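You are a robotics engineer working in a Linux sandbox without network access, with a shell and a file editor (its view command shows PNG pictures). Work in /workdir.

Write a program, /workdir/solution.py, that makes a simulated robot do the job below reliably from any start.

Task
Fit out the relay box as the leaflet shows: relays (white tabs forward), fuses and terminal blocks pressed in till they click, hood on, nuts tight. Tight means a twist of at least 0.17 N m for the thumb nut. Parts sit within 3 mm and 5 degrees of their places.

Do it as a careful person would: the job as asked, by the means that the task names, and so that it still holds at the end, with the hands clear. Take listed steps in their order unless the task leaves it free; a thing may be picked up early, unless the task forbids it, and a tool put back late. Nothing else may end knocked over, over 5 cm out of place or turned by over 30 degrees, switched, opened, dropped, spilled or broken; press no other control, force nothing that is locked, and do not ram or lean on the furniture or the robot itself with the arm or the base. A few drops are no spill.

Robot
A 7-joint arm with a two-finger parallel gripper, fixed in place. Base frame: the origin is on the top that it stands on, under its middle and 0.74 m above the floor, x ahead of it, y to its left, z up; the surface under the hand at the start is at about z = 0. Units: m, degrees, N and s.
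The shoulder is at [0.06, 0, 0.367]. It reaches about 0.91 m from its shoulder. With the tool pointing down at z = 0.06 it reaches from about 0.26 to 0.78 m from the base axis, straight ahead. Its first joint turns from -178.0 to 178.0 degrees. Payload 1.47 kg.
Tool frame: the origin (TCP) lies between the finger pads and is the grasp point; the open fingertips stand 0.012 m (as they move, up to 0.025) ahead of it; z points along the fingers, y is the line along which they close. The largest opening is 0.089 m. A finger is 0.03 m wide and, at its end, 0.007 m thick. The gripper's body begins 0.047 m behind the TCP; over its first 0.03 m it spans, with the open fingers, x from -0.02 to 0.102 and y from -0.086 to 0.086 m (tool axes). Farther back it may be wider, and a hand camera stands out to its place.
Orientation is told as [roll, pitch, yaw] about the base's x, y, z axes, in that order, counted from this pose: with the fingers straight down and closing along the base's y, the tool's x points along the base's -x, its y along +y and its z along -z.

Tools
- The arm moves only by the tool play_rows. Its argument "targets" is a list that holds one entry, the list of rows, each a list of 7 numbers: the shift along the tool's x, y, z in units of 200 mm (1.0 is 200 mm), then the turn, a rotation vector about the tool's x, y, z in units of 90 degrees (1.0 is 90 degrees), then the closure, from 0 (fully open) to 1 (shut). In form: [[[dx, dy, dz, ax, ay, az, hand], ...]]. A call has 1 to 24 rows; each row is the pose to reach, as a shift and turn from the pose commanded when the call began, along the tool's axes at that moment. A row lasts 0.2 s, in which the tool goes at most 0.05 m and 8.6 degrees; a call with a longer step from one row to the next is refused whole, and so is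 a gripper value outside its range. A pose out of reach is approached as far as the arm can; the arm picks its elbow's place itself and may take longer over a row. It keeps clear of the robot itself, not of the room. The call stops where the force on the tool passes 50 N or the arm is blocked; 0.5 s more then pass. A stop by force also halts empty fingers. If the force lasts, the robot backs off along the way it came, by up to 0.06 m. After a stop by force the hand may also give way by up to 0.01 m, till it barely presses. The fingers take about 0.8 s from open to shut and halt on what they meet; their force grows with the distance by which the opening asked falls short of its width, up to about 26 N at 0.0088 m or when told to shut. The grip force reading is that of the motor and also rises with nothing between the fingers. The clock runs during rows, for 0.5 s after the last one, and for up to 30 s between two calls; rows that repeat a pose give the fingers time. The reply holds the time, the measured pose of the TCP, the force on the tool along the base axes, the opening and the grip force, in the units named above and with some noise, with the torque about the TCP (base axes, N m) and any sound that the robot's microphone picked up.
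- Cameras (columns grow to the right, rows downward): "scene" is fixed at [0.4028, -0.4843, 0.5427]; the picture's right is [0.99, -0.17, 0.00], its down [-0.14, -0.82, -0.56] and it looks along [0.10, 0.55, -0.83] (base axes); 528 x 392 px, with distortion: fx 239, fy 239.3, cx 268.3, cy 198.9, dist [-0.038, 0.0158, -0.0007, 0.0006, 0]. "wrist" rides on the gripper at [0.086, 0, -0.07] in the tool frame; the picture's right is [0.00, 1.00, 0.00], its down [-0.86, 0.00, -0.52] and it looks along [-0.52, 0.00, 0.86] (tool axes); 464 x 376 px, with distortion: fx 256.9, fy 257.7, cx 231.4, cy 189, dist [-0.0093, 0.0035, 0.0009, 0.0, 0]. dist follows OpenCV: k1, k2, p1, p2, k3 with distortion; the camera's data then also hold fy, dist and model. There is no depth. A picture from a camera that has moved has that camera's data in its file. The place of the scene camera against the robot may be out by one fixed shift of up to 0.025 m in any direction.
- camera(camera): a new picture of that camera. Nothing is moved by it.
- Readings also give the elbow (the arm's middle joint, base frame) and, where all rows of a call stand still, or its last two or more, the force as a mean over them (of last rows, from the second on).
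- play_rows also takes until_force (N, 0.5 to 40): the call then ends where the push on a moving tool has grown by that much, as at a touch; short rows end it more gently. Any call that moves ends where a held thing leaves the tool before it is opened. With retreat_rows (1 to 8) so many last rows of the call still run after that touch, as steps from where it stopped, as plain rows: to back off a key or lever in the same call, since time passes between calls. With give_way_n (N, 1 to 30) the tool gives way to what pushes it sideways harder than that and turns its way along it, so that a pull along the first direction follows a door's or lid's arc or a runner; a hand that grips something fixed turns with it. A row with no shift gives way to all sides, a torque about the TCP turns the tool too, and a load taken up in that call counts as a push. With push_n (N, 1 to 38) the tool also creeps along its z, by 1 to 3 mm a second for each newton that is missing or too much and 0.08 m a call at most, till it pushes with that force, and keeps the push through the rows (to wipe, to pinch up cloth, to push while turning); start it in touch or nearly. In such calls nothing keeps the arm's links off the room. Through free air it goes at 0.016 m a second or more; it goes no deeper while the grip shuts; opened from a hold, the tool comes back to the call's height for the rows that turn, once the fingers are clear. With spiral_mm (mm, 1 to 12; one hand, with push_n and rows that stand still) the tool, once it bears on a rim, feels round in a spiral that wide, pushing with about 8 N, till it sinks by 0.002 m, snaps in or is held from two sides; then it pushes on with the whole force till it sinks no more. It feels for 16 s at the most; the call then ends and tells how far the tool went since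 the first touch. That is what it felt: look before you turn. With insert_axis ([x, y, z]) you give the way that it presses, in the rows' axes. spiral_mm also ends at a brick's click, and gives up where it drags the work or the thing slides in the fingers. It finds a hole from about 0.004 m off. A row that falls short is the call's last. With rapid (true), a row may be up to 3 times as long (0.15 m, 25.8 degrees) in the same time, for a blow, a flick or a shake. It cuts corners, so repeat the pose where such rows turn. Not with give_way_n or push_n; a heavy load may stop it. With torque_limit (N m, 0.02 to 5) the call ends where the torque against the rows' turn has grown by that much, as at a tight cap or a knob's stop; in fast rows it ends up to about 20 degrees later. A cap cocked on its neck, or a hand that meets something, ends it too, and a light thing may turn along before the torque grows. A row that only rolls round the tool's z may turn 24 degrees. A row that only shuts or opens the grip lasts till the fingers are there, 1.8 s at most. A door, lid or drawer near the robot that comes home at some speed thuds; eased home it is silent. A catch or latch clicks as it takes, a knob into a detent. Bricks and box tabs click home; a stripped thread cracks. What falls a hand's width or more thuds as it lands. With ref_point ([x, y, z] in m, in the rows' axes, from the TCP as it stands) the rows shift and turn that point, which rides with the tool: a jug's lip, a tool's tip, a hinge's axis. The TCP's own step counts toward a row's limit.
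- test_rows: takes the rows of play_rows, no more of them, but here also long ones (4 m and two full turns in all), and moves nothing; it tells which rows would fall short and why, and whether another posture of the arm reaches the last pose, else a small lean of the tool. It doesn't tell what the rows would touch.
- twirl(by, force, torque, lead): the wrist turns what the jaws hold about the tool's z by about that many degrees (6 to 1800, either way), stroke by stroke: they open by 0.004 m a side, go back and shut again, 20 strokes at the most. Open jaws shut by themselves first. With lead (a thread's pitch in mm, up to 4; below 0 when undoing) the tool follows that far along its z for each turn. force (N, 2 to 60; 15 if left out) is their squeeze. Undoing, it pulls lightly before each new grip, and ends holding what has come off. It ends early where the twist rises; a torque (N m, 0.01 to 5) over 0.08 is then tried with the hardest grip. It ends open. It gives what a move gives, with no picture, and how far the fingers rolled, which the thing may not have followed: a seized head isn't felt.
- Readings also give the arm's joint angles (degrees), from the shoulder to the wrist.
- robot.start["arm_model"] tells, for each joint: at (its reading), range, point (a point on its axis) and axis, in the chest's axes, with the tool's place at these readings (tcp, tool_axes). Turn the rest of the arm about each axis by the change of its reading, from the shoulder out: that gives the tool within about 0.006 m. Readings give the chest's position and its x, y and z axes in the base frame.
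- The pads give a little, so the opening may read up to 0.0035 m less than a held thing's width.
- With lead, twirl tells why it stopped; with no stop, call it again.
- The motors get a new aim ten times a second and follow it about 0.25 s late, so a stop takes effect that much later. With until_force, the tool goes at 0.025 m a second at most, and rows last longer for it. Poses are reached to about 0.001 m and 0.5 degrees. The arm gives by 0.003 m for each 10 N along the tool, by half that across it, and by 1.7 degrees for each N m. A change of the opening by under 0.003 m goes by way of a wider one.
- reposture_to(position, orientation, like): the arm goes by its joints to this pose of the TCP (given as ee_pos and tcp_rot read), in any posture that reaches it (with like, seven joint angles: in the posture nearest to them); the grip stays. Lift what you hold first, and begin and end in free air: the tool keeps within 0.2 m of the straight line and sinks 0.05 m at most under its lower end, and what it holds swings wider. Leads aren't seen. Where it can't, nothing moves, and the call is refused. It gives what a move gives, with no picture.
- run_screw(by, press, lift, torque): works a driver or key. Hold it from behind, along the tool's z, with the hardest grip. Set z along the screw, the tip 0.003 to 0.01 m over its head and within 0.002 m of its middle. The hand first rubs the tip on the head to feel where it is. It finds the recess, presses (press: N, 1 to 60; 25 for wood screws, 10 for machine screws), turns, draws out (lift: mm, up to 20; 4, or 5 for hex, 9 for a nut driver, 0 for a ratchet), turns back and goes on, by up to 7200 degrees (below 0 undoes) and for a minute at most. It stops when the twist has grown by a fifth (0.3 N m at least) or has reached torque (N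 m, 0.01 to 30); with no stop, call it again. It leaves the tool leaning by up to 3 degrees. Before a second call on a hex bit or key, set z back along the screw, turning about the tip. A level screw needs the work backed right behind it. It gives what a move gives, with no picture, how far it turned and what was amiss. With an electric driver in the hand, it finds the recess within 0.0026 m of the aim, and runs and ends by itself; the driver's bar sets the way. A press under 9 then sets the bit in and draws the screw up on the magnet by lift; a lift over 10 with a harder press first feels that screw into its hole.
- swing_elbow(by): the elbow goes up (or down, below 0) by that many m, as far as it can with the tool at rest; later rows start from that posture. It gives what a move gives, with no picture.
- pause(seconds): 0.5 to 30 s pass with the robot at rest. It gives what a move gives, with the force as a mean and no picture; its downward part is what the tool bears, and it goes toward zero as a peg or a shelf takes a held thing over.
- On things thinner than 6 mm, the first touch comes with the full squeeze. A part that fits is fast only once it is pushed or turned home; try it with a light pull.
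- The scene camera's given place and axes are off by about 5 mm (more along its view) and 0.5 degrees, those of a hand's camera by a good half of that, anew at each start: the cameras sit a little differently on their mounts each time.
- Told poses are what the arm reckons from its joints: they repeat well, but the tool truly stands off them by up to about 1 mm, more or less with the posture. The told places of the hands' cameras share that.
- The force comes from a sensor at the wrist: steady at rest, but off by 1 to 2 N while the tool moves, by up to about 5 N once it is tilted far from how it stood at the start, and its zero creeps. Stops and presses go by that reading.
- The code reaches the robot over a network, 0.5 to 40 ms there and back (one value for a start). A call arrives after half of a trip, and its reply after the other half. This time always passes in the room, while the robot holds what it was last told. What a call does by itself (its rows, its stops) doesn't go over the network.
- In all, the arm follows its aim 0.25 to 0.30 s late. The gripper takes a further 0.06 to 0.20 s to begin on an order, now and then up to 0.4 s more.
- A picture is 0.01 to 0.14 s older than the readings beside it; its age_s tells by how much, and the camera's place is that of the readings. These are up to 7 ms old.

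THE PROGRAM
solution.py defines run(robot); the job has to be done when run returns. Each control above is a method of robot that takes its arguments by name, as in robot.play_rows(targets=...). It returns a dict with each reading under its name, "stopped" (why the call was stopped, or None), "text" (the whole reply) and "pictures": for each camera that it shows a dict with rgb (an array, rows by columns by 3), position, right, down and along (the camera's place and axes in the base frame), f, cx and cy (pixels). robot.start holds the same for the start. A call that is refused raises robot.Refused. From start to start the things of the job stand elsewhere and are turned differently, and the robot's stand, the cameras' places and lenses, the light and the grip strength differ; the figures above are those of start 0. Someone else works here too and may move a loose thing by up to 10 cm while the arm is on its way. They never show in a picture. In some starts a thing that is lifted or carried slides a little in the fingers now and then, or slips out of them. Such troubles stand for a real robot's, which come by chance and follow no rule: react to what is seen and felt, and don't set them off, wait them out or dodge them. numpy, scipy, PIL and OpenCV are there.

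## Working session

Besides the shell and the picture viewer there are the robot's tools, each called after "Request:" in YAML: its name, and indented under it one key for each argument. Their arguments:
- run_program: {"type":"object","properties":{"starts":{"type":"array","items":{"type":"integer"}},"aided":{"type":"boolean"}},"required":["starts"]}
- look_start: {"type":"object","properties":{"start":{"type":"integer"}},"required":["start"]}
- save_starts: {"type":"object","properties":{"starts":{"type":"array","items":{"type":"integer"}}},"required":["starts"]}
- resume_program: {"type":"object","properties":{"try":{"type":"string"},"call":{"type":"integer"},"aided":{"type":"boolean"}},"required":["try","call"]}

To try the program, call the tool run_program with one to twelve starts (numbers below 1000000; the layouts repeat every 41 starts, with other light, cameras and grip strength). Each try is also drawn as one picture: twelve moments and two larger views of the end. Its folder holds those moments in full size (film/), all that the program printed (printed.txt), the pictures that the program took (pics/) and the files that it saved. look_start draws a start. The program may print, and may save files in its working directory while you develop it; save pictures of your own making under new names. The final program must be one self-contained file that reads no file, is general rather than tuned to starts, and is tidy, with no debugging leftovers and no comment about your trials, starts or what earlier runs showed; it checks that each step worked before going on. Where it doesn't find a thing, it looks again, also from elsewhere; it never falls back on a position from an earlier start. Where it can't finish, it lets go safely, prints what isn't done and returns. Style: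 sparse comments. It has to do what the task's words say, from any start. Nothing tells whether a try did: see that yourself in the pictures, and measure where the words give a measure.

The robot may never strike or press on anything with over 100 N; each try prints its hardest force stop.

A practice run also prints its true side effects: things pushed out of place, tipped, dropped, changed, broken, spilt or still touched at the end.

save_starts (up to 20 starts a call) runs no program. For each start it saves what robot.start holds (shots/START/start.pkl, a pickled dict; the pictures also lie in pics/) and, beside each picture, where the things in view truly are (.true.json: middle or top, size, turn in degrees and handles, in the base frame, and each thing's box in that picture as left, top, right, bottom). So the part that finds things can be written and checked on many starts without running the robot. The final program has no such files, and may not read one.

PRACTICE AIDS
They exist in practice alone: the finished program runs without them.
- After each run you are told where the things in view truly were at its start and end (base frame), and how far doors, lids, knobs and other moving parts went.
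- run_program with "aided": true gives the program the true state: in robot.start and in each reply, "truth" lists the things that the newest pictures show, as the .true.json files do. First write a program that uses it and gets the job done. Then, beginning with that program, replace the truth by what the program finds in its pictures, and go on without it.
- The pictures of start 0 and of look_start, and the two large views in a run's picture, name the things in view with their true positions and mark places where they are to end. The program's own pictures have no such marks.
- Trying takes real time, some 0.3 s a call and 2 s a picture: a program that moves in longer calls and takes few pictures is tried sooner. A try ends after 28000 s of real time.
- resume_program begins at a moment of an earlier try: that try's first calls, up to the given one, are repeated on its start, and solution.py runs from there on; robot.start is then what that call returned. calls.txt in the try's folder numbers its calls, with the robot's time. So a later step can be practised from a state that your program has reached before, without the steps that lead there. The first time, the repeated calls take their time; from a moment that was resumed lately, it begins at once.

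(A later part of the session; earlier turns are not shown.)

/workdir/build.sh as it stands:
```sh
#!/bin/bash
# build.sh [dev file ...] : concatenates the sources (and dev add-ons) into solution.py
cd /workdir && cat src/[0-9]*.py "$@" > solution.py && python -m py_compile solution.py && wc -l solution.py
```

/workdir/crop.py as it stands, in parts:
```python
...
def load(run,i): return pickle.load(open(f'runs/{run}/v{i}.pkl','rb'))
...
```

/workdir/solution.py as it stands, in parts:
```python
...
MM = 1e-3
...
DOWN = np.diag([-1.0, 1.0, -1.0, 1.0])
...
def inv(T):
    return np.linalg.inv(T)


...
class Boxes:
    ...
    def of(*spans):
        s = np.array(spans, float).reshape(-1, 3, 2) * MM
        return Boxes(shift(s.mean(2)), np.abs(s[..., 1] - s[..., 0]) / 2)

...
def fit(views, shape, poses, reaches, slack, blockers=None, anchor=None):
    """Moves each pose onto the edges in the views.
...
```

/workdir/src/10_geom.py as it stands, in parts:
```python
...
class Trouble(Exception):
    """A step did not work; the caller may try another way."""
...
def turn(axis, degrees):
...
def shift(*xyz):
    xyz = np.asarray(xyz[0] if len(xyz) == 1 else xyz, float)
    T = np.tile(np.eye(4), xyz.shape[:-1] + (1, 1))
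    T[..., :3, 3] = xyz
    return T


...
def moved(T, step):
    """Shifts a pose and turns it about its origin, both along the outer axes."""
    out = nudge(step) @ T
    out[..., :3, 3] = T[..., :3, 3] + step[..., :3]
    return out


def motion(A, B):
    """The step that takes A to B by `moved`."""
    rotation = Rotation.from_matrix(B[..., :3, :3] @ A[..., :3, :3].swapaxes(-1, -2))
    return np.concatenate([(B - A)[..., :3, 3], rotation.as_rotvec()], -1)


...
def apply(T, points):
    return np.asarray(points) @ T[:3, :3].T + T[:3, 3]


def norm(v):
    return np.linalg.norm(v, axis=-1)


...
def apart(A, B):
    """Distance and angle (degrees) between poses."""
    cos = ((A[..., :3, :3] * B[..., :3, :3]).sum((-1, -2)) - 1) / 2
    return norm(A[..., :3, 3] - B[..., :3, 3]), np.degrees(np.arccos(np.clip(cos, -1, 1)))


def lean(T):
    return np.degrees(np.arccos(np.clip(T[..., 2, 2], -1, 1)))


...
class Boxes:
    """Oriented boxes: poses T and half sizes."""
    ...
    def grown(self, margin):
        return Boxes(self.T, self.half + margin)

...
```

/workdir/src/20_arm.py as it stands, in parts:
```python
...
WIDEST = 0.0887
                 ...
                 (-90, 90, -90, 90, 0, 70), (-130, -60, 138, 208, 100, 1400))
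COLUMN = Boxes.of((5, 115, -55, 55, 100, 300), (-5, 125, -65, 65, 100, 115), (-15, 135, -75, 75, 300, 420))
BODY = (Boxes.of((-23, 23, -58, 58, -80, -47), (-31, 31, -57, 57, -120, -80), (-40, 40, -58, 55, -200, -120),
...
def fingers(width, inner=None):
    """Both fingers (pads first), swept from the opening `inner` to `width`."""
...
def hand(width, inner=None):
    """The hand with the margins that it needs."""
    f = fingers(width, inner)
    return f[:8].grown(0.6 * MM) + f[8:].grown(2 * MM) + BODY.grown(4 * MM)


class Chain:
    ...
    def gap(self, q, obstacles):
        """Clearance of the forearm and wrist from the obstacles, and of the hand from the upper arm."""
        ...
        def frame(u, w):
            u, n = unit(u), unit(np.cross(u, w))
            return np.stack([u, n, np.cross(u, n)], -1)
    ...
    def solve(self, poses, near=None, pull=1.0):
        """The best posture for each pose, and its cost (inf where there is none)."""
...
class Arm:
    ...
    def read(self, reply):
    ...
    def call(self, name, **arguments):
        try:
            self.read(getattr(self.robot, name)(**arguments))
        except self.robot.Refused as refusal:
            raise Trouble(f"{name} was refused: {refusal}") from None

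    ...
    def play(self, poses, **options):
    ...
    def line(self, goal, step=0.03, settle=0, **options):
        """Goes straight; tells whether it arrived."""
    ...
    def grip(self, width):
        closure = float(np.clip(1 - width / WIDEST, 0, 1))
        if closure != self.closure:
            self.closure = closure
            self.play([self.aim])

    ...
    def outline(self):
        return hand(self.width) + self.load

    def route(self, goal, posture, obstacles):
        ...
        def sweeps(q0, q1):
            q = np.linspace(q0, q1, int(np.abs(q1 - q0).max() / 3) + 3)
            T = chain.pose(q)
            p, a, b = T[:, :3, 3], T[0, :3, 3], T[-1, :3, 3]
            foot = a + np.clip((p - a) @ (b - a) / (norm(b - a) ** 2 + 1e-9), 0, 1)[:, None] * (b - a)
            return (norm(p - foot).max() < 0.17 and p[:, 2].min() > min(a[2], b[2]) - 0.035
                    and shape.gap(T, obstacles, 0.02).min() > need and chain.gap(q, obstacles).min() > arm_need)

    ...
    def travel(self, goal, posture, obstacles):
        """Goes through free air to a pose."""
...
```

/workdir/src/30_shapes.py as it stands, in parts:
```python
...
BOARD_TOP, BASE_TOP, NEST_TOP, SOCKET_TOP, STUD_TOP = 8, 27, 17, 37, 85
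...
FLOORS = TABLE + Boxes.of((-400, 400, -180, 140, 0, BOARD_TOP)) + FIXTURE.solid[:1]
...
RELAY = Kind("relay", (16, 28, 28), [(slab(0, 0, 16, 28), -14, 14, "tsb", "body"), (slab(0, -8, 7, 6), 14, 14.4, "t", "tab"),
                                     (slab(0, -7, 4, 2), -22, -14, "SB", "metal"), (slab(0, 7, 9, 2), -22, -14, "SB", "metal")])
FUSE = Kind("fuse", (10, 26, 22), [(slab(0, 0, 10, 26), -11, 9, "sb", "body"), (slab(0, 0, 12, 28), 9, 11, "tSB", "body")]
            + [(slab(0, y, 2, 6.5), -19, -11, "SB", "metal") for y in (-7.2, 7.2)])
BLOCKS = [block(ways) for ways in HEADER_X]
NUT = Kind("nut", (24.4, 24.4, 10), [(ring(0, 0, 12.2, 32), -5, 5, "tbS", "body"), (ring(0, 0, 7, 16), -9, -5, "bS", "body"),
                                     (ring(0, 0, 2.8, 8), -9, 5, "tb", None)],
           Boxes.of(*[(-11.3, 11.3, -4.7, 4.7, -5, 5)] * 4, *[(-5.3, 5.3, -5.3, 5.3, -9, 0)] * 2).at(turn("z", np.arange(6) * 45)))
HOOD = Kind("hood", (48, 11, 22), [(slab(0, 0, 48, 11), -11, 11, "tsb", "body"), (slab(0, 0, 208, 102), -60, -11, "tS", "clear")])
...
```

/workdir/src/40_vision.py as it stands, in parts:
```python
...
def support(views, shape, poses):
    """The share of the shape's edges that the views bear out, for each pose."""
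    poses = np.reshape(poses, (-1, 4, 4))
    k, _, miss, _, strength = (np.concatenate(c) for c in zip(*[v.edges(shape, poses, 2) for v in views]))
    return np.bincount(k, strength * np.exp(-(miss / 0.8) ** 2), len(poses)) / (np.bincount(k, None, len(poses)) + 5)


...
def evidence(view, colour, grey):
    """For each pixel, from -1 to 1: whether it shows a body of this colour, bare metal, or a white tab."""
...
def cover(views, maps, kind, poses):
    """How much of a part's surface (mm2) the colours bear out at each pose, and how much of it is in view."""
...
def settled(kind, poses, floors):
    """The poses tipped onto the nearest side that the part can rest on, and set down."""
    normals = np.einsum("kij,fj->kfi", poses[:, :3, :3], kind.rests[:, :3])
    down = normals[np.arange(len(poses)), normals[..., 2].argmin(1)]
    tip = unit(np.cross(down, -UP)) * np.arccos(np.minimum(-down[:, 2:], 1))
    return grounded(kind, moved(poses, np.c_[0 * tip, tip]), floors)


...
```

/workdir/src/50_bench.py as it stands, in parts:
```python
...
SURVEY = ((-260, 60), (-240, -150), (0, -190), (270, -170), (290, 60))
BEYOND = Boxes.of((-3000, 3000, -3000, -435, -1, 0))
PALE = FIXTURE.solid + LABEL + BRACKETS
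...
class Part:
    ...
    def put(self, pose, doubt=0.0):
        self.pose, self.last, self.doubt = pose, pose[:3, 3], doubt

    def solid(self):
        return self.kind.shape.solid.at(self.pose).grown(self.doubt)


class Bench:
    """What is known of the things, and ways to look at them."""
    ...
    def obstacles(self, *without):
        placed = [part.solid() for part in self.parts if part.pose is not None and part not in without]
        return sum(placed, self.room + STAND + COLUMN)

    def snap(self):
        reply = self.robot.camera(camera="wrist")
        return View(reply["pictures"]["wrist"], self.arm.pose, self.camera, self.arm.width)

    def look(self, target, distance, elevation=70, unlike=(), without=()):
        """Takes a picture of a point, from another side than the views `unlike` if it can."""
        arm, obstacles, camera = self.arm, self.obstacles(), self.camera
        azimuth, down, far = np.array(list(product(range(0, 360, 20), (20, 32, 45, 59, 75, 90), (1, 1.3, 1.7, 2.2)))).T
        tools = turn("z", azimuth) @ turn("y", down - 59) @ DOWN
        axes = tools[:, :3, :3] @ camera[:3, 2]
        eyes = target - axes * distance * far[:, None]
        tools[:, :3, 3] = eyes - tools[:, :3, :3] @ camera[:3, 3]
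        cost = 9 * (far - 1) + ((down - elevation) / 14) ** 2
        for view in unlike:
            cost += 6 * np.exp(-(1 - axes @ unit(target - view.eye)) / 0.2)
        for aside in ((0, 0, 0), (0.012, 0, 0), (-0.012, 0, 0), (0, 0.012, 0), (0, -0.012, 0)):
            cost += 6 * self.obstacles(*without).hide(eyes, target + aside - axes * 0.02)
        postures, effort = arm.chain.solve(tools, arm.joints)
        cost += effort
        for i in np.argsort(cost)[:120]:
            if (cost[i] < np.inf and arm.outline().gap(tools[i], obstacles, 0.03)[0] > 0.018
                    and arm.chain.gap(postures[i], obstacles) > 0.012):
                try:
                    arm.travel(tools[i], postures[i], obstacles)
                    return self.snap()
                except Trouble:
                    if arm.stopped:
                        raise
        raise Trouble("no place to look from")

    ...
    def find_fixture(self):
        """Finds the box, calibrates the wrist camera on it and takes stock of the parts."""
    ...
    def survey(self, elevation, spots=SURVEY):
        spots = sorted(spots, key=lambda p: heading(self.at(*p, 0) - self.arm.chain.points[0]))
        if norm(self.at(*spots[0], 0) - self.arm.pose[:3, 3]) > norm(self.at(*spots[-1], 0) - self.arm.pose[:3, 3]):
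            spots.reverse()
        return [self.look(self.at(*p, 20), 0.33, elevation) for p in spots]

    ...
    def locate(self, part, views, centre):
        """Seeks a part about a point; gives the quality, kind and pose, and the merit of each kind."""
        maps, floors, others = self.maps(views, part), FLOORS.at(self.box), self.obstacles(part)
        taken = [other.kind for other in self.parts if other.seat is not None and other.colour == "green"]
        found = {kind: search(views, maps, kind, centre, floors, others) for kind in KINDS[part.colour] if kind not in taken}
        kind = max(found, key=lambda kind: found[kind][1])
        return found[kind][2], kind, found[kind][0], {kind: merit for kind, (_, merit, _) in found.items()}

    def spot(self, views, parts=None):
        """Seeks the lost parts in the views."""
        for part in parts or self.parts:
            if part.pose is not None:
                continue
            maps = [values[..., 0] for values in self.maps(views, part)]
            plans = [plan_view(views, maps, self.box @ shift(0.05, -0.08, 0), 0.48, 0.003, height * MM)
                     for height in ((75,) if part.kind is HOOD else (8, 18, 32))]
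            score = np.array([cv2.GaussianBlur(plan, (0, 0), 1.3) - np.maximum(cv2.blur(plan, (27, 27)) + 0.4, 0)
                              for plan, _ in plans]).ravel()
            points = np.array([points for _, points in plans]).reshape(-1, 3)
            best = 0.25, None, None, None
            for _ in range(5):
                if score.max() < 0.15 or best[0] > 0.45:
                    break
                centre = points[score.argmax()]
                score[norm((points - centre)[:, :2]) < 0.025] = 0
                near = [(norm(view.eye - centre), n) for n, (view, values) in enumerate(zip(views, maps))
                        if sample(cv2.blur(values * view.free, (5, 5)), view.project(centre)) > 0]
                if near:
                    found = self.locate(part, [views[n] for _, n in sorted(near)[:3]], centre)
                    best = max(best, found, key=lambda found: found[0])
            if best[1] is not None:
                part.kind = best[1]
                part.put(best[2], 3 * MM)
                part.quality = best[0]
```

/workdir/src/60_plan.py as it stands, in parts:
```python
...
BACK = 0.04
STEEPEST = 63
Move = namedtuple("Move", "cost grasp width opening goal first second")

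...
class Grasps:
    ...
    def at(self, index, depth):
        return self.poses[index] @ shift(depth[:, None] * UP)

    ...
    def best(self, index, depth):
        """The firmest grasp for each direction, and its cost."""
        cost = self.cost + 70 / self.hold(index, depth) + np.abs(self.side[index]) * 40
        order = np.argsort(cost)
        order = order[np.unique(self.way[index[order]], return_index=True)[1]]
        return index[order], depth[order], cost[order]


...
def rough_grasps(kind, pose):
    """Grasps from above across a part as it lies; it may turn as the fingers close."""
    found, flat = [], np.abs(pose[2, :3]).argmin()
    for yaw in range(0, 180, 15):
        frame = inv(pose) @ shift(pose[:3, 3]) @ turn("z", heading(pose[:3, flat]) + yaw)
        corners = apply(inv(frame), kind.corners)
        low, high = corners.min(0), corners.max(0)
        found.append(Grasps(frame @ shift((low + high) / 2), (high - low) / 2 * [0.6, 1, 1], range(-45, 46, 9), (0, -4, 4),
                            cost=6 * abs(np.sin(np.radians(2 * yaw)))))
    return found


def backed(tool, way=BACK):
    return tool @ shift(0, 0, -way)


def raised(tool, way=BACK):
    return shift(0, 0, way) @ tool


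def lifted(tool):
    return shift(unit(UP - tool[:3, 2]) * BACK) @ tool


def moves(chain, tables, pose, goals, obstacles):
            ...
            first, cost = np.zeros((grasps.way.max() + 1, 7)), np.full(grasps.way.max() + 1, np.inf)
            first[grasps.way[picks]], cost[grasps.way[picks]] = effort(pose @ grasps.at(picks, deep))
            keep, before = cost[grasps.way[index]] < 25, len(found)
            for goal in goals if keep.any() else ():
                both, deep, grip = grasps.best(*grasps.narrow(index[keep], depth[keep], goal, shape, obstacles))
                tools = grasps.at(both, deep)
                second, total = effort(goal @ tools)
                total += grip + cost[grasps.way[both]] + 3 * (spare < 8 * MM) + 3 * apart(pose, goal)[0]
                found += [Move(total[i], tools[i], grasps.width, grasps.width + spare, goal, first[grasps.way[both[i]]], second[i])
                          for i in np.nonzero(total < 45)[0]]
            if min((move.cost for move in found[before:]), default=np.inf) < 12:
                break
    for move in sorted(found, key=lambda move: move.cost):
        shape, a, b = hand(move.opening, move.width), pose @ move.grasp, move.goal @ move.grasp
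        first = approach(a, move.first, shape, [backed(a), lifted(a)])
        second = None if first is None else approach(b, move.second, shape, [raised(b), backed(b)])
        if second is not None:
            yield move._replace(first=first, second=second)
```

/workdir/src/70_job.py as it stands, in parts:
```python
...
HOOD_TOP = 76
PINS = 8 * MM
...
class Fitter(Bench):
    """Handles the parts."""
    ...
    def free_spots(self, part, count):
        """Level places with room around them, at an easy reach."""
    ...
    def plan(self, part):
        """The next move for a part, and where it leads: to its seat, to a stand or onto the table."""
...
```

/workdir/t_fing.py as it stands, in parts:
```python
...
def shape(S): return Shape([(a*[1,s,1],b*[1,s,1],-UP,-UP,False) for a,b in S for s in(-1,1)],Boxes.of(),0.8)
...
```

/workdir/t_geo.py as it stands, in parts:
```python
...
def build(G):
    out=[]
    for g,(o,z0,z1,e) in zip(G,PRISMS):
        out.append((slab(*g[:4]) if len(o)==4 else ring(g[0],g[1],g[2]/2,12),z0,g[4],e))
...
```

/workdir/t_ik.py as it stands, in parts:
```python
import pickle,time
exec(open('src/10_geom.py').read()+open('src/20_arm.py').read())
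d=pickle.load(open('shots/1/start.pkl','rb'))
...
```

```bash
cd /workdir && python - <<'E'
s=open('src/20_arm.py').read()
s=s.replace("""                    and shape.gap(T, obstacles, 0.02).min() > need and""","""                    and shape.gap(T, obstacles + LOW, 0.02).min() > need and""")
s=s.replace("COLUMN = Boxes","LOW = Boxes.of((-2000, 2000, -2000, 2000, -100, 38))\nCOLUMN = Boxes")
open('src/20_arm.py','w').write(s)
s=open('src/50_bench.py').read()
s=s.replace("arm.outline().gap(tools[i], obstacles, 0.03)[0] > 0.018","hand(WIDEST, 0).gap(tools[i], obstacles + LOW, 0.03)[0] > 0.016")
s=s.replace("""                    arm.travel(tools[i], postures[i], obstacles)
""","""                    arm.travel(tools[i], postures[i], obstacles)
                    arm.grip(WIDEST)
""")
s=s.replace("                part.quality = best[0]\n",'''
    def recover(self, part):
        """Seeks a lost part: about where it was, then all over the table and from other sides."""
        views = []
        for elevation in (80, 60) if part.last is not None else ():
            views.append(self.look(part.last * [1, 1, 0], 0.28, elevation, views))
        for elevation, spots in ((0, ()), (80, SURVEY), (55, SURVEY), (70, OUTSKIRTS)):
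            views += self.survey(elevation, spots) if spots else []
            if views:
                self.spot(views[-9:])
            if part.pose is not None:
                return
        raise Trouble("it was not found")

    def shown(self, part, views, pose):
        """How well the colours bear out a pose, from -1 to 1; None where too little of the part is in sight."""
        maps = self.maps(views, part)
        gained, total = cover(views, maps, part.kind, pose[None])
        known = cover(views, [np.abs(values) for values in maps], part.kind, pose[None])[0]
        return gained[0] / known[0] if known[0] > 80 * len(views) else None

    def inspect(self, part):
        """Looks closely at a loose part, and makes sure of those that lie around it."""
        for _ in range(4):
            if part.pose is None:
                self.recover(part)
            centre, views = part.last, []
            for elevation in (70, 48, 60):
                views.append(self.look(centre, 0.25 if part.kind is HOOD else 0.17, elevation, views, [part]))
                if len(views) > 1:
                    quality, kind, pose, merits = self.locate(part, views, centre)
                    if not 0.2 < quality < 0.5:
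                        break
            if quality > 0.33:
                part.kind, part.merits = kind, merits
                part.put(pose, 0.5 * MM)
                break
            part.pose = None
            self.spot(views, [part])
        else:
            raise Trouble("it could not be made out")
        for other in self.parts:
            if other is part or other.pose is None or other.seat is not None or norm(other.last - part.last) > 0.12:
                continue
            shown = self.shown(other, views, other.pose)
            if shown is not None and (shown < 0.1 or other.doubt > MM and norm(other.last - part.last) < 0.06):
                quality, kind, pose, _ = self.locate(other, views, other.last)
                if quality > 0.4:
                    other.kind = kind
                    other.put(pose, MM)
                elif shown < -0.3:
                    other.pose = None
                    self.spot(views, [other])
''')
s=s.replace("BEYOND =","OUTSKIRTS = ((-380, -100), (-150, -300), (100, -330), (400, -250), (430, 80), (250, 190), (-300, 170), (0, 110))\nBEYOND =")
open('src/50_bench.py','w').write(s)
s=open('src/70_job.py').read()
s+='''
    def take(self, part, move):
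        """Picks a part up; gives its pose in the tool frame."""
        arm = self.arm
        arm.grip(move.opening)
        arm.travel(backed(part.pose @ move.grasp), move.first, self.obstacles())
        view = self.snap()
        pose = fit([view], part.kind.shape, part.pose, (4, 3, 2, 2), (7e-4, 7e-4, 1e-5, 1e-4, 1e-4, 0.01), part.pose)[0]
        shown = self.shown(part, [view], pose)
        if shown is not None and shown < 0.1:
            raise Trouble("it is no longer where it was")
        tool = pose @ move.grasp
        arm.line(backed(tool, 0.025), 0.01)
        arm.line(tool, 0.004, settle=2, until_force=4)
        if apart(arm.pose, tool)[0] > 0.0025:
            arm.line(backed(arm.aim), 0.01)
            raise Trouble("the fingers met something")
        if arm.stopped:
            arm.line(raised(arm.aim, 0.7 * MM))
        arm.grip(0)
        held = inv(arm.pose) @ pose
        held[1, 3] = inv(move.grasp)[1, 3]
        if not move.width - (0.02 if move.rough else 0.005) < arm.width < move.width + 0.003 or arm.width < 0.005:
            self.let_go(move.opening)
            raise Trouble("the grasp missed")
        part.pose, arm.load = None, part.kind.shape.solid.at(held).grown(MM + 0.006 * move.rough)
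        self.width = arm.width
        arm.line(lifted(arm.aim), 0.008)
        return held

    def holding(self):
        return len(self.arm.load.T) > 0 and self.arm.closure == 1 and self.arm.width > 0.004

    def let_go(self, opening):
        arm = self.arm
        arm.grip(opening)
        arm.load = Boxes.of()
        arm.line(backed(arm.aim), 0.01)

    def in_hand(self, part, held):
        """Measures how a part sits between the fingers."""
        if not self.holding():
            raise Trouble("it slipped out of the fingers")
        view, kind = self.snap(), part.kind
        view.T, maps = self.camera, [evidence(view, part.colour, self.grey)]
        slides = np.array(list(product(range(-6, 7, 3), [0], range(-6, 10, 3), [0], range(-24, 25, 8), [0])))
        starts = moved(np.repeat(held[None], len(slides), 0), slides * np.repeat([MM, np.pi / 180], 3))
        poses = fit([view], kind.shape, starts, (5, 4, 3, 2, 1.5), (0.001, 0.0003, 0.001, 0.01, 0.04, 0.005), starts)
        gained, total = cover([view], maps, kind, poses)
        way, angle = apart(poses, held)
        merit = support([view], kind.shape, poses) + gained / (total.max() + 50) / 2 - way * 12 - angle / 250
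        return poses[merit.argmax()]

    def lower(self, part, goal, held, height):
        """Brings a held part to a height over its goal."""
        arm = self.arm
        arm.load = part.kind.shape.solid.at(held).grown(MM)
        arm.line(raised(goal @ inv(held), height + 0.012), 0.01)
        return arm.line(raised(goal @ inv(held), height), 0.003, settle=1, until_force=3)

    def feel_in(self, goal, held, force):
        """Feels a held part into its hole and pushes; gives how far it stands proud."""
        arm = self.arm
        arm.play([arm.aim] * 3, push_n=force, spiral_mm=4, insert_axis=(-arm.aim[2, :3]).tolist())
        return (arm.pose @ held)[2, 3] - goal[2, 3]

    def set_down(self, part, move, held):
        arm = self.arm
        self.lower(part, move.goal, held, 0.004 + 0.008 * move.rough)
        if not arm.stopped:
            arm.line(raised(move.goal @ inv(held), -0.001), 0.001, until_force=2)
        part.put(settled(part.kind, (arm.pose @ held)[None], FLOORS.at(self.box))[0], 3 * MM)
        self.let_go(move.opening)

    def stand_up(self, part, move, held):
        """Sets a held part into a nest."""
        for attempt in range(3):
            self.lower(part, move.goal, held, PINS + 2 * MM)
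            if self.feel_in(move.goal, held, 5) < 3.5 * MM:
                part.put(move.goal, MM)
                return self.let_go(move.opening)
            self.arm.line(raised(move.goal @ inv(held)), 0.01)
            held = self.in_hand(part, held)
        raise Trouble("it would not go into the nest")

    def plug_in(self, part, move, held):
        """Presses a held part into its socket till it clicks."""
        for attempt in range(3):
            self.lower(part, move.goal, held, PINS + 2 * MM)
            proud = self.feel_in(move.goal, held, 25)
            if "snap" in self.arm.heard:
                self.fitted(part, move.goal)
                return self.let_go(move.opening)
            self.arm.line(raised(move.goal @ inv(held)), 0.01)
            held = self.in_hand(part, held)
        raise Trouble("it would not click in")

    def cover_up(self, part, move, held):
        """Sets the held hood over the studs."""
        for attempt in range(3):
            self.lower(part, move.goal, held, (STUD_TOP - HOOD_TOP + 6) * MM)
            if self.feel_in(move.goal, held, 8) < 3.5 * MM:
                self.fitted(part, move.goal)
                return self.let_go(move.opening)
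            self.arm.line(raised(move.goal @ inv(held), 0.02), 0.01)
            held = self.in_hand(part, held)
        raise Trouble("it would not go over the studs")

    def screw_on(self, part, move, held):
        """Sets a held nut on its stud and tightens it."""
        arm = self.arm
        self.lower(part, move.goal, held, (STUD_TOP - HOOD_TOP + 2) * MM)
        self.feel_in(move.goal, held, 4)
        for attempt in range(4):
            arm.call("twirl", by=1800, force=15, torque=0.25, lead=1.0)
            arm.aim, arm.closure = arm.pose.copy(), 1 - arm.width / WIDEST
            if "no stop" not in arm.reply["text"]:
                break
        self.fitted(part, move.goal)
        self.let_go(move.opening + 0.004)

    def fitted(self, part, pose):
        part.put(pose)
        part.seat = inv(self.box) @ pose

    def handle(self, part):
        """Takes a part one move nearer to its seat."""
        move, where = self.plan(part)
        held = self.take(part, move)
        part.last = self.arm.pose[:3, 3]
        clear = 0.06 if part.kind is HOOD else BACK
        self.arm.travel(raised(move.goal @ inv(held), clear), move.second, self.obstacles())
        part.last = self.arm.pose[:3, 3]
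        if not move.rough:
            held = self.in_hand(part, held)
        if where == "seat":
            {HOOD: self.cover_up, NUT: self.screw_on}.get(part.kind, self.plug_in)(part, move, held)
        elif where == "stand" and part.kind not in (NUT, HOOD):
            self.stand_up(part, move, held)
            return True
        else:
            self.set_down(part, move, held)

    def abandon(self, part):
        """Leaves the hand empty and clear, after a step went wrong."""
        arm = self.arm
        if self.holding():
            held = arm.load.T[0]
            tools = np.array([shift(spot) @ turn("z", yaw) @ shift(-arm.aim[:3, 3]) @ arm.aim
                              for spot in self.free_spots(part, 2) for yaw in range(0, 360, 30)])
            tools[:, 2, 3] = 0.12
            postures, cost = arm.chain.solve(tools, arm.joints)
            arm.travel(tools[cost.argmin()], postures[cost.argmin()], self.obstacles())
            arm.line(raised(arm.aim, -0.12), 0.003, until_force=3)
            part.last = (arm.pose @ held)[:3, 3]
            self.let_go(arm.width + 0.012)
        arm.load = Boxes.of()

    def install(self, part):
        known = False
        for attempt in range(8):
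            try:
                if not known:
                    self.inspect(part)
                known = False
                known = self.handle(part)
            except Trouble as trouble:
                print(f"{part}: {trouble}")
                self.abandon(part)
            if part.seat is not None:
                return True
        return False

    def work(self):
        self.find_fixture()
        for kinds in ([RELAY], [FUSE], BLOCKS, [HOOD], [NUT]):
            for part in [part for part in self.parts if part.kind in kinds]:
                self.install(part)


def run(robot):
    Fitter(robot).work()
'''
open('src/70_job.py','w').write(s)
s=open('src/60_plan.py').read()
s=s.replace('"cost grasp width opening goal first second"','"cost grasp width opening rough goal first second"')
s=s.replace("grasps.width + spare, goal, first[grasps.way[both[i]]], second[i])\n                          for i in","grasps.width + spare, grasps.cost > 0, goal,\n                               first[grasps.way[both[i]]], second[i]) for i in")
s=s.replace("cost=6 * abs(np.sin(np.radians(2 * yaw)))","cost=1 + 6 * abs(np.sin(np.radians(2 * yaw)))")
open('src/60_plan.py','w').write(s)
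E
cat > dev/log.py <<'E'


# ---- dev logging
import pickle as _pk, time as _tm, traceback as _tb, sys as _sys
np.set_printoptions(precision=1, suppress=True, linewidth=220)
_LOG = open('log.txt', 'w'); _DATA = open('data.pkl', 'wb'); _S = dict(n=0, calls=0, t=0, b=None)
_print = print
def P(*x): _print(f"[{_S['calls']} {_S['t']:.0f}s]", *x, file=_LOG, flush=True)
def print(*x): P('PRINT', *x); _print(f"[{_S['calls']}]", *x)
def _six(A, B): return motion(A, B) * np.repeat([1e3, 180 / np.pi], 3)
def _inbox(T):
    b = _S['b']
    return (apply(inv(b.box), T[:3, 3]) * 1e3) if b.box is not None else T[:3, 3] * 1e3
class _Robot:
    def __init__(s, r): s.r = r; s.start = r.start; s.Refused = r.Refused
    def __getattr__(s, name):
        def f(**a):
            _S['calls'] += 1
            try: o = getattr(s.r, name)(**a)
            except s.r.Refused as e: P('REFUSED', name, e); raise
            _S['t'] = o.get('time_s', _S['t'])
            if name == 'camera':
                p = o['pictures']['wrist']; b = _S['b']; who = [f.name for f in _tb.extract_stack()[-5:-1]]
                _pk.dump(('view', dict({k: v for k, v in p.items() if k != 'rgb'}, png=cv2.imencode('.png', p['rgb'])[1].tobytes(), tool=b.arm.pose.copy(), width=b.arm.width, n=_S['n'], call=_S['calls'], who=who, truth=o.get('truth'), camera=b.camera, box=b.box, grey=b.grey)), _DATA); _DATA.flush()
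                P('  pic', _S['n'], who[-3:]); _S['n'] += 1
            elif name != 'test_rows':
                opts = {k: v for k, v in a.items() if k not in ('targets', 'position', 'orientation', 'like', 'insert_axis')}
                if opts or o['stopped'] or o.get('heard'):
                    T = shift(o['ee_pos'])
                    P('    ', name, opts, _inbox(T), 'F', np.array(o['ft_force']), 'w%.1f' % (o['gripper_width'] * 1e3), o['stopped'] or '', o.get('heard') or '', o.get('the tool went since the first touch') or '', o['text'].replace('\n', ' | ')[:900] if name == 'twirl' else '')
            return o
        return f
def _wrap(cls, name, after):
    old = getattr(cls, name)
    def f(self, *a, **k):
        r = old(self, *a, **k); after(self, r, *a); return r
    setattr(cls, name, f)
def _state(b): return [(p.colour, p.kind.name, p.pose, p.doubt, p.seat) for p in b.parts]
_wrap(Bench, 'take_stock', lambda b, r, *a: [P('stock', p, *(() if p.pose is None else (_inbox(p.pose), 'lean %.0f' % lean(p.pose)))) for p in b.parts] + [_pk.dump(('stock', dict(box=b.box, camera=b.camera, grey=b.grey, parts=_state(b), model=b.robot.start['arm_model'], room=(b.room.T, b.room.half), clutter=(b.clutter.T, b.clutter.half))), _DATA)])
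_wrap(Bench, 'locate', lambda b, r, p, v, c: b.box is not None and _S['n'] > 9 and P('  locate', p.colour, r[1].name, 'q%.2f' % r[0], _inbox(r[2]), 'lean %.0f' % lean(r[2]), len(v), {k.name: round(float(m), 2) for k, m in r[3].items()}))
_wrap(Bench, 'shown', lambda b, r, p, v, T: (len(v) == 1 or (r is not None and r < .3)) and P('  shown', p, r if r is None else round(r, 2), _six(p.pose, T)))
def _plan(b, r, p):
    m = r[0]; _pk.dump(('plan', dict(call=_S['calls'], part=b.parts.index(p), parts=_state(b), box=b.box)), _DATA)
    P('PLAN', p, r[1], 'c%.0f w%.0f+%.0f tilt %.0f/%.0f' % (m.cost, m.width * 1e3, (m.opening - m.width) * 1e3, lean(p.pose @ m.grasp @ DOWN), lean(m.goal @ m.grasp @ DOWN)), _inbox(p.pose), '->', _inbox(m.goal))
_wrap(Fitter, 'plan', _plan)
_wrap(Fitter, 'take', lambda b, r, p, m: P('  took w%.1f' % (b.arm.width * 1e3), _six(inv(m.grasp), r)))
def _hand(b, r, p, held):
    _pk.dump(('held', dict(n=_S['n'] - 1, colour=p.colour, kind=p.kind.name, prior=held, found=r)), _DATA)
    P('  in hand', _six(held, r), 'w%.1f' % (b.arm.width * 1e3))
_wrap(Fitter, 'in_hand', _hand)
_wrap(Fitter, 'feel_in', lambda b, r, goal, held, f: P('  proud %.1f' % (r * 1e3), 'off', _six(inv(b.box) @ goal, inv(b.box) @ b.arm.pose @ held)))
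_init = Bench.__init__
def _new(self, robot): _S['b'] = self; _init(self, robot)
Bench.__init__ = _new
_run = run
def run(robot):
    try: _run(_Robot(robot))
    except Exception: P(_tb.format_exc()); _print(_tb.format_exc()[-500:])
    P('END cpu %.0f' % _tm.process_time(), [str(p) for p in _S['b'].parts if p.seat is None]); _DATA.close()
E
./build.sh dev/log.py
```

```text
1629 solution.py
```

Request:
run_program:
  starts: [0,7]
  aided: true

```text
start 0: the program ran to its end; ended at 1268 s after 805 calls; force stops 0; side effects: rb nut1 is still touched; picture: runs/011_start0/film.png
truly, at the start (base frame, m): clear hood middle [0.346, 0.17, 0.044], turned -45.0 degrees; blue relay middle [0.662, -0.035, 0.026], turned 177.0 degrees; orange relay middle [0.618, -0.335, 0.026], turned -103.0 degrees; orange relay middle [0.711, -0.156, 0.026], turned -33.0 degrees; blue relay middle [0.627, 0.019, 0.026], turned 101.0 degrees; red fuse middle [0.529, -0.373, 0.005], turned 128.0 degrees; yellow fuse middle [0.326, -0.013, 0.013], turned 62.0 degrees; purple fuse middle [0.484, -0.308, 0.005], turned 109.0 degrees; white fuse middle [0.766, -0.149, 0.013], turned -156.0 degrees; six-way terminal block middle [0.659, -0.382, 0.021], turned 41.0 degrees; three-way terminal block middle [0.566, -0.335, 0.021], turned 160.0 degrees; five-way terminal block middle [0.717, -0.33, 0.021], turned 133.0 degrees; four-way terminal block middle [0.365, -0.093, 0.021], turned 103.0 degrees; thumb nut middle [0.315, -0.101, 0.009], turned -64.0 degrees; thumb nut middle [0.274, -0.022, 0.015], turned 48.0 degrees; relay kit board middle [0.488, -0.035, 0.009], turned -45.0 degrees
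truly, at the end (base frame, m): clear hood middle [0.513, -0.009, 0.064], turned -45.0 degrees; blue relay middle [0.494, 0.047, 0.047], turned -45.0 degrees; orange relay middle [0.52, 0.022, 0.047], turned -45.0 degrees; orange relay middle [0.545, -0.004, 0.047], turned -44.0 degrees; blue relay middle [0.57, -0.029, 0.047], turned -45.0 degrees; red fuse middle [0.461, 0.015, 0.044], turned -45.0 degrees; yellow fuse middle [0.333, -0.335, 0.005], turned -38.0 degrees; purple fuse middle [0.407, -0.256, 0.005], turned -137.0 degrees; white fuse middle [0.473, -0.425, 0.005], turned -157.0 degrees; six-way terminal block middle [0.411, -0.006, 0.042], turned -45.0 degrees; three-way terminal block middle [0.449, -0.043, 0.042], turned 135.0 degrees; five-way terminal block middle [0.485, -0.079, 0.042], turned 135.0 degrees; four-way terminal block middle [0.521, -0.115, 0.042], turned 135.0 degrees; thumb nut middle [0.315, -0.101, 0.009], turned -64.0 degrees; thumb nut middle [0.274, -0.022, 0.108], turned 49.0 degrees; relay kit board middle [0.488, -0.035, 0.009], turned -45.0 degrees
[194] yellow fuse: reposture_to was refused: it found no way there; nothing moved
[220] yellow fuse: reposture_to was refused: it found no way there; nothing moved
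[246] yellow fuse: reposture_to was refused: it found no way there; nothing moved
[272] yellow fuse: reposture_to was refused: it found no way there; nothing moved
[300] yellow fuse: reposture_to was refused: it found no way there; nothing moved
[326] yellow fuse: reposture_to was refused: it found no way there; nothing moved
[352] yellow fuse: reposture_to was refused: it found no way there; nothing moved
[385] purple fuse: it is no longer where it was
[403] purple fuse: reposture_to was refused: it found no way there; nothing moved
[429] purple fuse: reposture_to was refused: it found no way there; nothing moved
[457] purple fuse: reposture_to was refused: it found no way there; nothing moved
[483] purple fuse: reposture_to was refused: it found no way there; nothing moved
[509] purple fuse: reposture_to was refused: it found no way there; nothing moved
[535] purple fuse: reposture_to was refused: it found no way there; nothing moved
[558] white fuse: reposture_to was refused: it found no way there; nothing moved
[580] white fuse: it is no longer where it was
[594] white fuse: it is no longer where it was
[608] white fuse: it is no longer where it was
[622] white fuse: it is no longer where it was
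[636] white fuse: it is no longer where it was
[650] white fuse: it is no longer where it was
[664] white fuse: it is no longer where it was
[804] black nut: reposture_to was refused: it found no way there; nothing moved
^^^^^^^^^^^^^^^^^^^^^^^^^^^^^^^^^^^^^^^^^^^^^^^^^^^^^^^^^^^^^^^^
  File "solution.py", line 427, in travel
    self.call("reposture_to", position=pose[:3, 3].tolist(), orientation=rpy.tolist(), like=q.tolist())
    ~~~~~~~~~^^^^^^^^^^^^^^^^^^^^^^^^^^^^^^^^^^^^^^^^^^^^^^^^^^^^^^^^^^^^^^^^^^^^^^^^^^^^^^^^^^^^^^^^^^
  File "solution.py", line 330, in call
    raise Trouble(f"{name} was refused: {refusal}") from None
<run_path>.Trouble: reposture_to was refused: it found no way there; nothing moved

start 7: the program ran to its end; ended at 111 s after 54 calls; force stops 0; side effects: rb relay0 is still touched; picture: runs/011_start7/film.png
truly, at the start (base frame, m): clear hood middle [0.38, 0.011, 0.044], turned -95.0 degrees; blue relay middle [0.169, -0.138, 0.026], turned -145.0 degrees; orange relay middle [0.254, -0.595, 0.026], turned 79.0 degrees; orange relay middle [0.447, -0.415, 0.026], turned 178.0 degrees; blue relay middle [0.358, -0.543, 0.026], turned -166.0 degrees; red fuse middle [0.34, -0.363, 0.013], turned 12.0 degrees; yellow fuse middle [0.432, -0.532, 0.013], turned -23.0 degrees; purple fuse middle [0.149, -0.381, 0.009], turned 9.0 degrees; white fuse middle [0.435, -0.61, 0.013], turned 77.0 degrees; six-way terminal block middle [0.276, -0.405, 0.021], turned 68.0 degrees; three-way terminal block middle [0.115, -0.446, 0.009], turned -5.0 degrees; five-way terminal block middle [0.232, -0.29, 0.021], turned 142.0 degrees; four-way terminal block middle [0.182, -0.261, 0.021], turned -134.0 degrees; thumb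 nut middle [0.282, -0.066, 0.015], turned -50.0 degrees; thumb nut middle [0.24, 0.045, 0.015], turned -90.0 degrees; relay box base middle [0.34, -0.22, 0.047], turned -90.0 degrees
truly, at the end (base frame, m): clear hood middle [0.38, 0.011, 0.044], turned -95.0 degrees; blue relay middle [0.169, -0.138, 0.066], turned -143.0 degrees; orange relay middle [0.254, -0.595, 0.026], turned 79.0 degrees; orange relay middle [0.447, -0.415, 0.026], turned 178.0 degrees; blue relay middle [0.383, -0.274, 0.047], turned -90.0 degrees; red fuse middle [0.34, -0.363, 0.013], turned 12.0 degrees; yellow fuse middle [0.432, -0.532, 0.013], turned -23.0 degrees; purple fuse middle [0.149, -0.381, 0.009], turned 9.0 degrees; white fuse middle [0.435, -0.61, 0.013], turned 77.0 degrees; six-way terminal block middle [0.276, -0.405, 0.021], turned 68.0 degrees; three-way terminal block middle [0.115, -0.446, 0.009], turned -5.0 degrees; five-way terminal block middle [0.232, -0.29, 0.021], turned 142.0 degrees; four-way terminal block middle [0.182, -0.261, 0.021], turned -134.0 degrees; thumb nut middle [0.282, -0.066, 0.015], turned -50.0 degrees; thumb nut middle [0.24, 0.045, 0.015], turned -90.0 degrees; relay kit board middle [0.32, -0.22, 0.009], turned -90.0 degrees
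[54] blue relay: no clear way
~~~~~~~^^
  File "solution.py", line 1566, in work
    self.install(part)
    ~~~~~~~~~~~~^^^^^^
  File "solution.py", line 1557, in install
    self.abandon(part)
    ~~~~~~~~~~~~^^^^^^
  File "solution.py", line 1541, in abandon
    arm.travel(tools[cost.argmin()], postures[cost.argmin()], self.obstacles())
    ~~~~~~~~~~^^^^^^^^^^^^^^^^^^^^^^^^^^^^^^^^^^^^^^^^^^^^^^^^^^^^^^^^^^^^^^^^^
  File "solution.py", line 436, in travel
    raise Trouble("no clear way")
<run_path>.Trouble: no clear way
```

```bash
cd /workdir
grep -v ' pic ' runs/011_start0/log.txt | grep -v stock | sed -n '1,22p;48,100p' | cut -c1-250
```

```text
[24 56s]   locate blue relay q0.70 [ 60.2 117.3  30. ] lean 0 2 {'relay': 2.79}
[24 56s] PLAN blue relay seat c5 w16+8 tilt 0/0 [ 60.2 117.3  30. ] -> [54. 43. 51.]
[29 68s]   shown blue relay 1.0 [-0.2 -0.1 -0.  -0.  -0.   0.3]
[31 71s]      play_rows {'until_force': 4} [ 60.1 117.2  51.2] F [-0.3 -0.3  0. ] w24.3    
[33 74s]   took w16.0 [ 0.2  0.  -0.   0.  -0.1 -0.2]
[37 80s]   in hand [-0.6  0.  -0.3  0.  -1.  -0. ] w16.0
[39 83s]      play_rows {'until_force': 3} [54.  43.3 82.2] F [-0.1 -0.1  0. ] w16.0    
[40 90s]      play_rows {'push_n': 25, 'spiral_mm': 4} [54.4 43.  72. ] F [-0.2 -0.4  0.6] w16.0 stopped in row 3: it sank and bears again, or is held from two sides; the commanded pose is now the measured one snap [0.0002, 0.0004, -0.0066] 
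[40 90s]   proud -0.0 off [ 0.4 -0.3 -0.  -0.6  0.3 -0.2]
[49 100s]   locate blue relay q0.73 [122.4 102.7  30.5] lean 0 2 {'relay': 3.22}
[49 100s] PLAN blue relay seat c4 w16+8 tilt 0/0 [122.4 102.7  30.5] -> [-54.  43.  51.]
[52 107s]   shown blue relay 0.86 [ 0.6 -0.6 -0.   0.   0.   0.2]
[54 110s]      play_rows {'until_force': 4} [123.2 102.5  51.2] F [-0.1  0.   0. ] w23.6    
[56 113s]   took w16.0 [-0.1  0.  -0.5 -0.2  0.  -0.1]
[60 118s]   in hand [-0.8 -0.1  0.2  0.  -0.9 -0. ] w16.0
[62 121s]      play_rows {'until_force': 3} [-54.1  44.   81.9] F [-0.4  0.  -0.5] w16.0    
[63 125s]      play_rows {'push_n': 25, 'spiral_mm': 4} [-53.5  43.7  72.3] F [-0.6  0.   0.6] w16.0 stopped in row 3: it sank and bears again, or is held from two sides; the commanded pose is now the measured one snap [0.0006, 0.0001, -0.0061] 
[63 125s]   proud 0.3 off [ 0.3 -0.2  0.3 -0.5  0.3  0.1]
[70 133s]   locate orange relay q0.78 [243.1  51.5  29.5] lean 0 2 {'relay': 3.4}
[70 133s]   locate white fuse q0.70 [275.5  92.8  12.8] lean 87 2 {'fuse': 2.86}
[70 133s] PLAN orange relay seat c4 w16+8 tilt 0/0 [243.1  51.5  29.5] -> [18. 43. 51.]
[73 138s]   shown orange relay 0.85 [-0.  -0.   0.   0.  -0.  -0.1]
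[136 236s] PLAN red fuse seat c6 w12+8 tilt 0/0 [315. -20.  28.] -> [-54.  -3.  48.]
[141 243s]   shown red fuse 1.0 [-0.9 -0.3  0.  -0.  -0.   0.5]
[143 246s]      play_rows {'until_force': 4} [314.4 -23.8  46.3] F [-0.4  0.   0.1] w19.6    
[145 248s]   took w11.6 [-0.1  0.  -0.   0.1 -0.  -0. ]
[149 253s]   in hand [-2.4 -0.   2.2 -0.2 -1.2 -0. ] w11.6
[151 256s]      play_rows {'until_force': 3} [-53.9  -3.7  78.3] F [-0.1  0.  -0.1] w11.6    
[152 261s]      play_rows {'push_n': 25, 'spiral_mm': 4} [-53.4  -5.6  66. ] F [-0.1  0.2  0.8] w11.6 stopped in row 3: it sank and bears again, or is held from two sides; the commanded pose is now the measured one snap [-0.0014, -0.0016, -0.0084] 
[152 261s]   proud -2.5 off [ 0.6 -1.4 -2.5  0.4 -0.1  0.2]
[159 269s]   locate yellow fuse q0.74 [-132.  -114.7   13.6] lean 87 2 {'fuse': 3.0}
[159 269s]   locate black nut q0.68 [-161.1 -161.8   17.2] lean 0 2 {'nut': 2.45}
[159 269s] PLAN yellow fuse table c6 w28+8 tilt 3/0 [-132.  -114.7   13.6] -> [  40.  -260.     6.1]
[164 279s]   shown yellow fuse 0.99 [ 0.2 -0.1 -0.   0.  -0.   0.2]
[166 282s]      play_rows {'until_force': 4} [-132.3 -112.6   33.6] F [-0.2  0.1  0.2] w36.5    
[168 285s]   took w27.9 [-0.1  0.  -0.1  0.  -0.1  0.2]
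[172 290s]   in hand [-2.3  0.1  2.2  0.1  0.9 -0. ] w27.9
[174 293s]      play_rows {'until_force': 3} [  45.5 -260.1   33. ] F [-0.3 -0.1  0.2] w27.9    
[175 295s]      play_rows {'until_force': 2} [  45.6 -259.9   28.2] F [-0.1 -0.3  0.3] w27.9    
[182 302s]   locate yellow fuse q0.74 [  42.6 -260.1    5.3] lean 87 2 {'fuse': 3.03}
[182 302s] PLAN yellow fuse stand c10 w28+8 tilt 42/45 [  42.6 -260.1    5.3] -> [215. -20.  28.]
[187 310s]   shown yellow fuse 1.0 [-0.3  0.7 -0.   0.   0.   0. ]
[189 313s]      play_rows {'until_force': 4} [  51.6 -260.1   29.6] F [-0.6  0.5 -0.2] w36.5    
[191 316s]   took w27.6 [ 0.   0.  -0.3 -0.1 -0.  -0. ]
[194 319s] REFUSED reposture_to it found no way there; nothing moved
[194 319s] PRINT yellow fuse: reposture_to was refused: it found no way there; nothing moved
[196 326s]      play_rows {'until_force': 3} [ 100.3 -340.4   49.6] F [-0.3  0.1  0.1] w27.6    
[197 328s]      play_rows {'until_force': 3} [ 100.6 -340.3   37.4] F [-0.3 -0.2  0.2] w27.6 stopped in row 6: the force on the tool changed by as much as was asked; the commanded pose now lies on the row's line, as far along as the tool got   
[204 336s]   locate yellow fuse q0.77 [ 109.1 -339.1    5.3] lean 90 2 {'fuse': 3.13}
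[208 341s]   locate yellow fuse q0.64 [ 109.3 -339.2    5.6] lean 87 2 {'fuse': 2.63}
[208 341s] PLAN yellow fuse stand c10 w28+8 tilt 42/45 [ 109.3 -339.2    5.6] -> [215. -20.  28.]
[213 348s]   shown yellow fuse 1.0 [ 0.3  0.2 -0.   0.   0.   0. ]
[215 351s]      play_rows {'until_force': 4} [ 119.2 -337.9   29.9] F [-0.1  0.6 -0.2] w36.5    
[217 354s]   took w27.6 [ 0.   0.   0.4 -0.2 -0.   0. ]
[220 357s] REFUSED reposture_to it found no way there; nothing moved
[220 357s] PRINT yellow fuse: reposture_to was refused: it found no way there; nothing moved
[222 364s]      play_rows {'until_force': 3} [ 100.2 -339.7   50.1] F [-0.2  0.2  0.2] w27.6    
[223 366s]      play_rows {'until_force': 3} [ 100.6 -340.5   38.5] F [-0.1  0.1  0. ] w27.6 stopped in row 6: the force on the tool changed by as much as was asked; the commanded pose now lies on the row's line, as far along as the tool got   
[230 373s]   locate yellow fuse q0.76 [ 108.1 -339.4    5.2] lean 87 2 {'fuse': 3.08}
[234 378s]   locate yellow fuse q0.64 [ 108.  -339.8    5.8] lean 87 2 {'fuse': 2.65}
[234 378s] PLAN yellow fuse stand c10 w28+8 tilt 42/45 [ 108.  -339.8    5.8] -> [215. -20.  28.]
[239 385s]   shown yellow fuse 1.0 [ 0.7  0.2 -0.   0.   0.   0. ]
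[241 388s]      play_rows {'until_force': 4} [ 117.6 -338.3   29.7] F [-0.2  0.4 -0.4] w36.5    
[243 391s]   took w27.6 [ 0.1  0.  -0.3 -0.   0.1 -0.1]
[246 394s] REFUSED reposture_to it found no way there; nothing moved
[246 394s] PRINT yellow fuse: reposture_to was refused: it found no way there; nothing moved
[248 401s]      play_rows {'until_force': 3} [ 100.6 -340.    49.9] F [-0.1  0.4  0.3] w27.6    
[249 403s]      play_rows {'until_force': 3} [ 100.6 -340.    38. ] F [-0.2  0.1  0. ] w27.6 stopped in row 6: the force on the tool changed by as much as was asked; the commanded pose now lies on the row's line, as far along as the tool got   
[256 410s]   locate yellow fuse q0.78 [ 105.6 -339.5    5.1] lean 90 2 {'fuse': 3.15}
[260 415s]   locate yellow fuse q0.66 [ 105.8 -339.7    5.4] lean 87 2 {'fuse': 2.73}
[260 415s] PLAN yellow fuse stand c10 w28+8 tilt 42/45 [ 105.8 -339.7    5.4] -> [215. -20.  28.]
[265 422s]   shown yellow fuse 1.0 [-0.3  0.3 -0.   0.   0.   0.1]
[267 426s]      play_rows {'until_force': 4} [ 115.1 -338.6   29.4] F [-0.4  0.8 -0.2] w36.5    
[269 428s]   took w27.6 [-0.2  0.  -0.5 -0.  -0.1 -0.3]
[272 431s] REFUSED reposture_to it found no way there; nothing moved
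```

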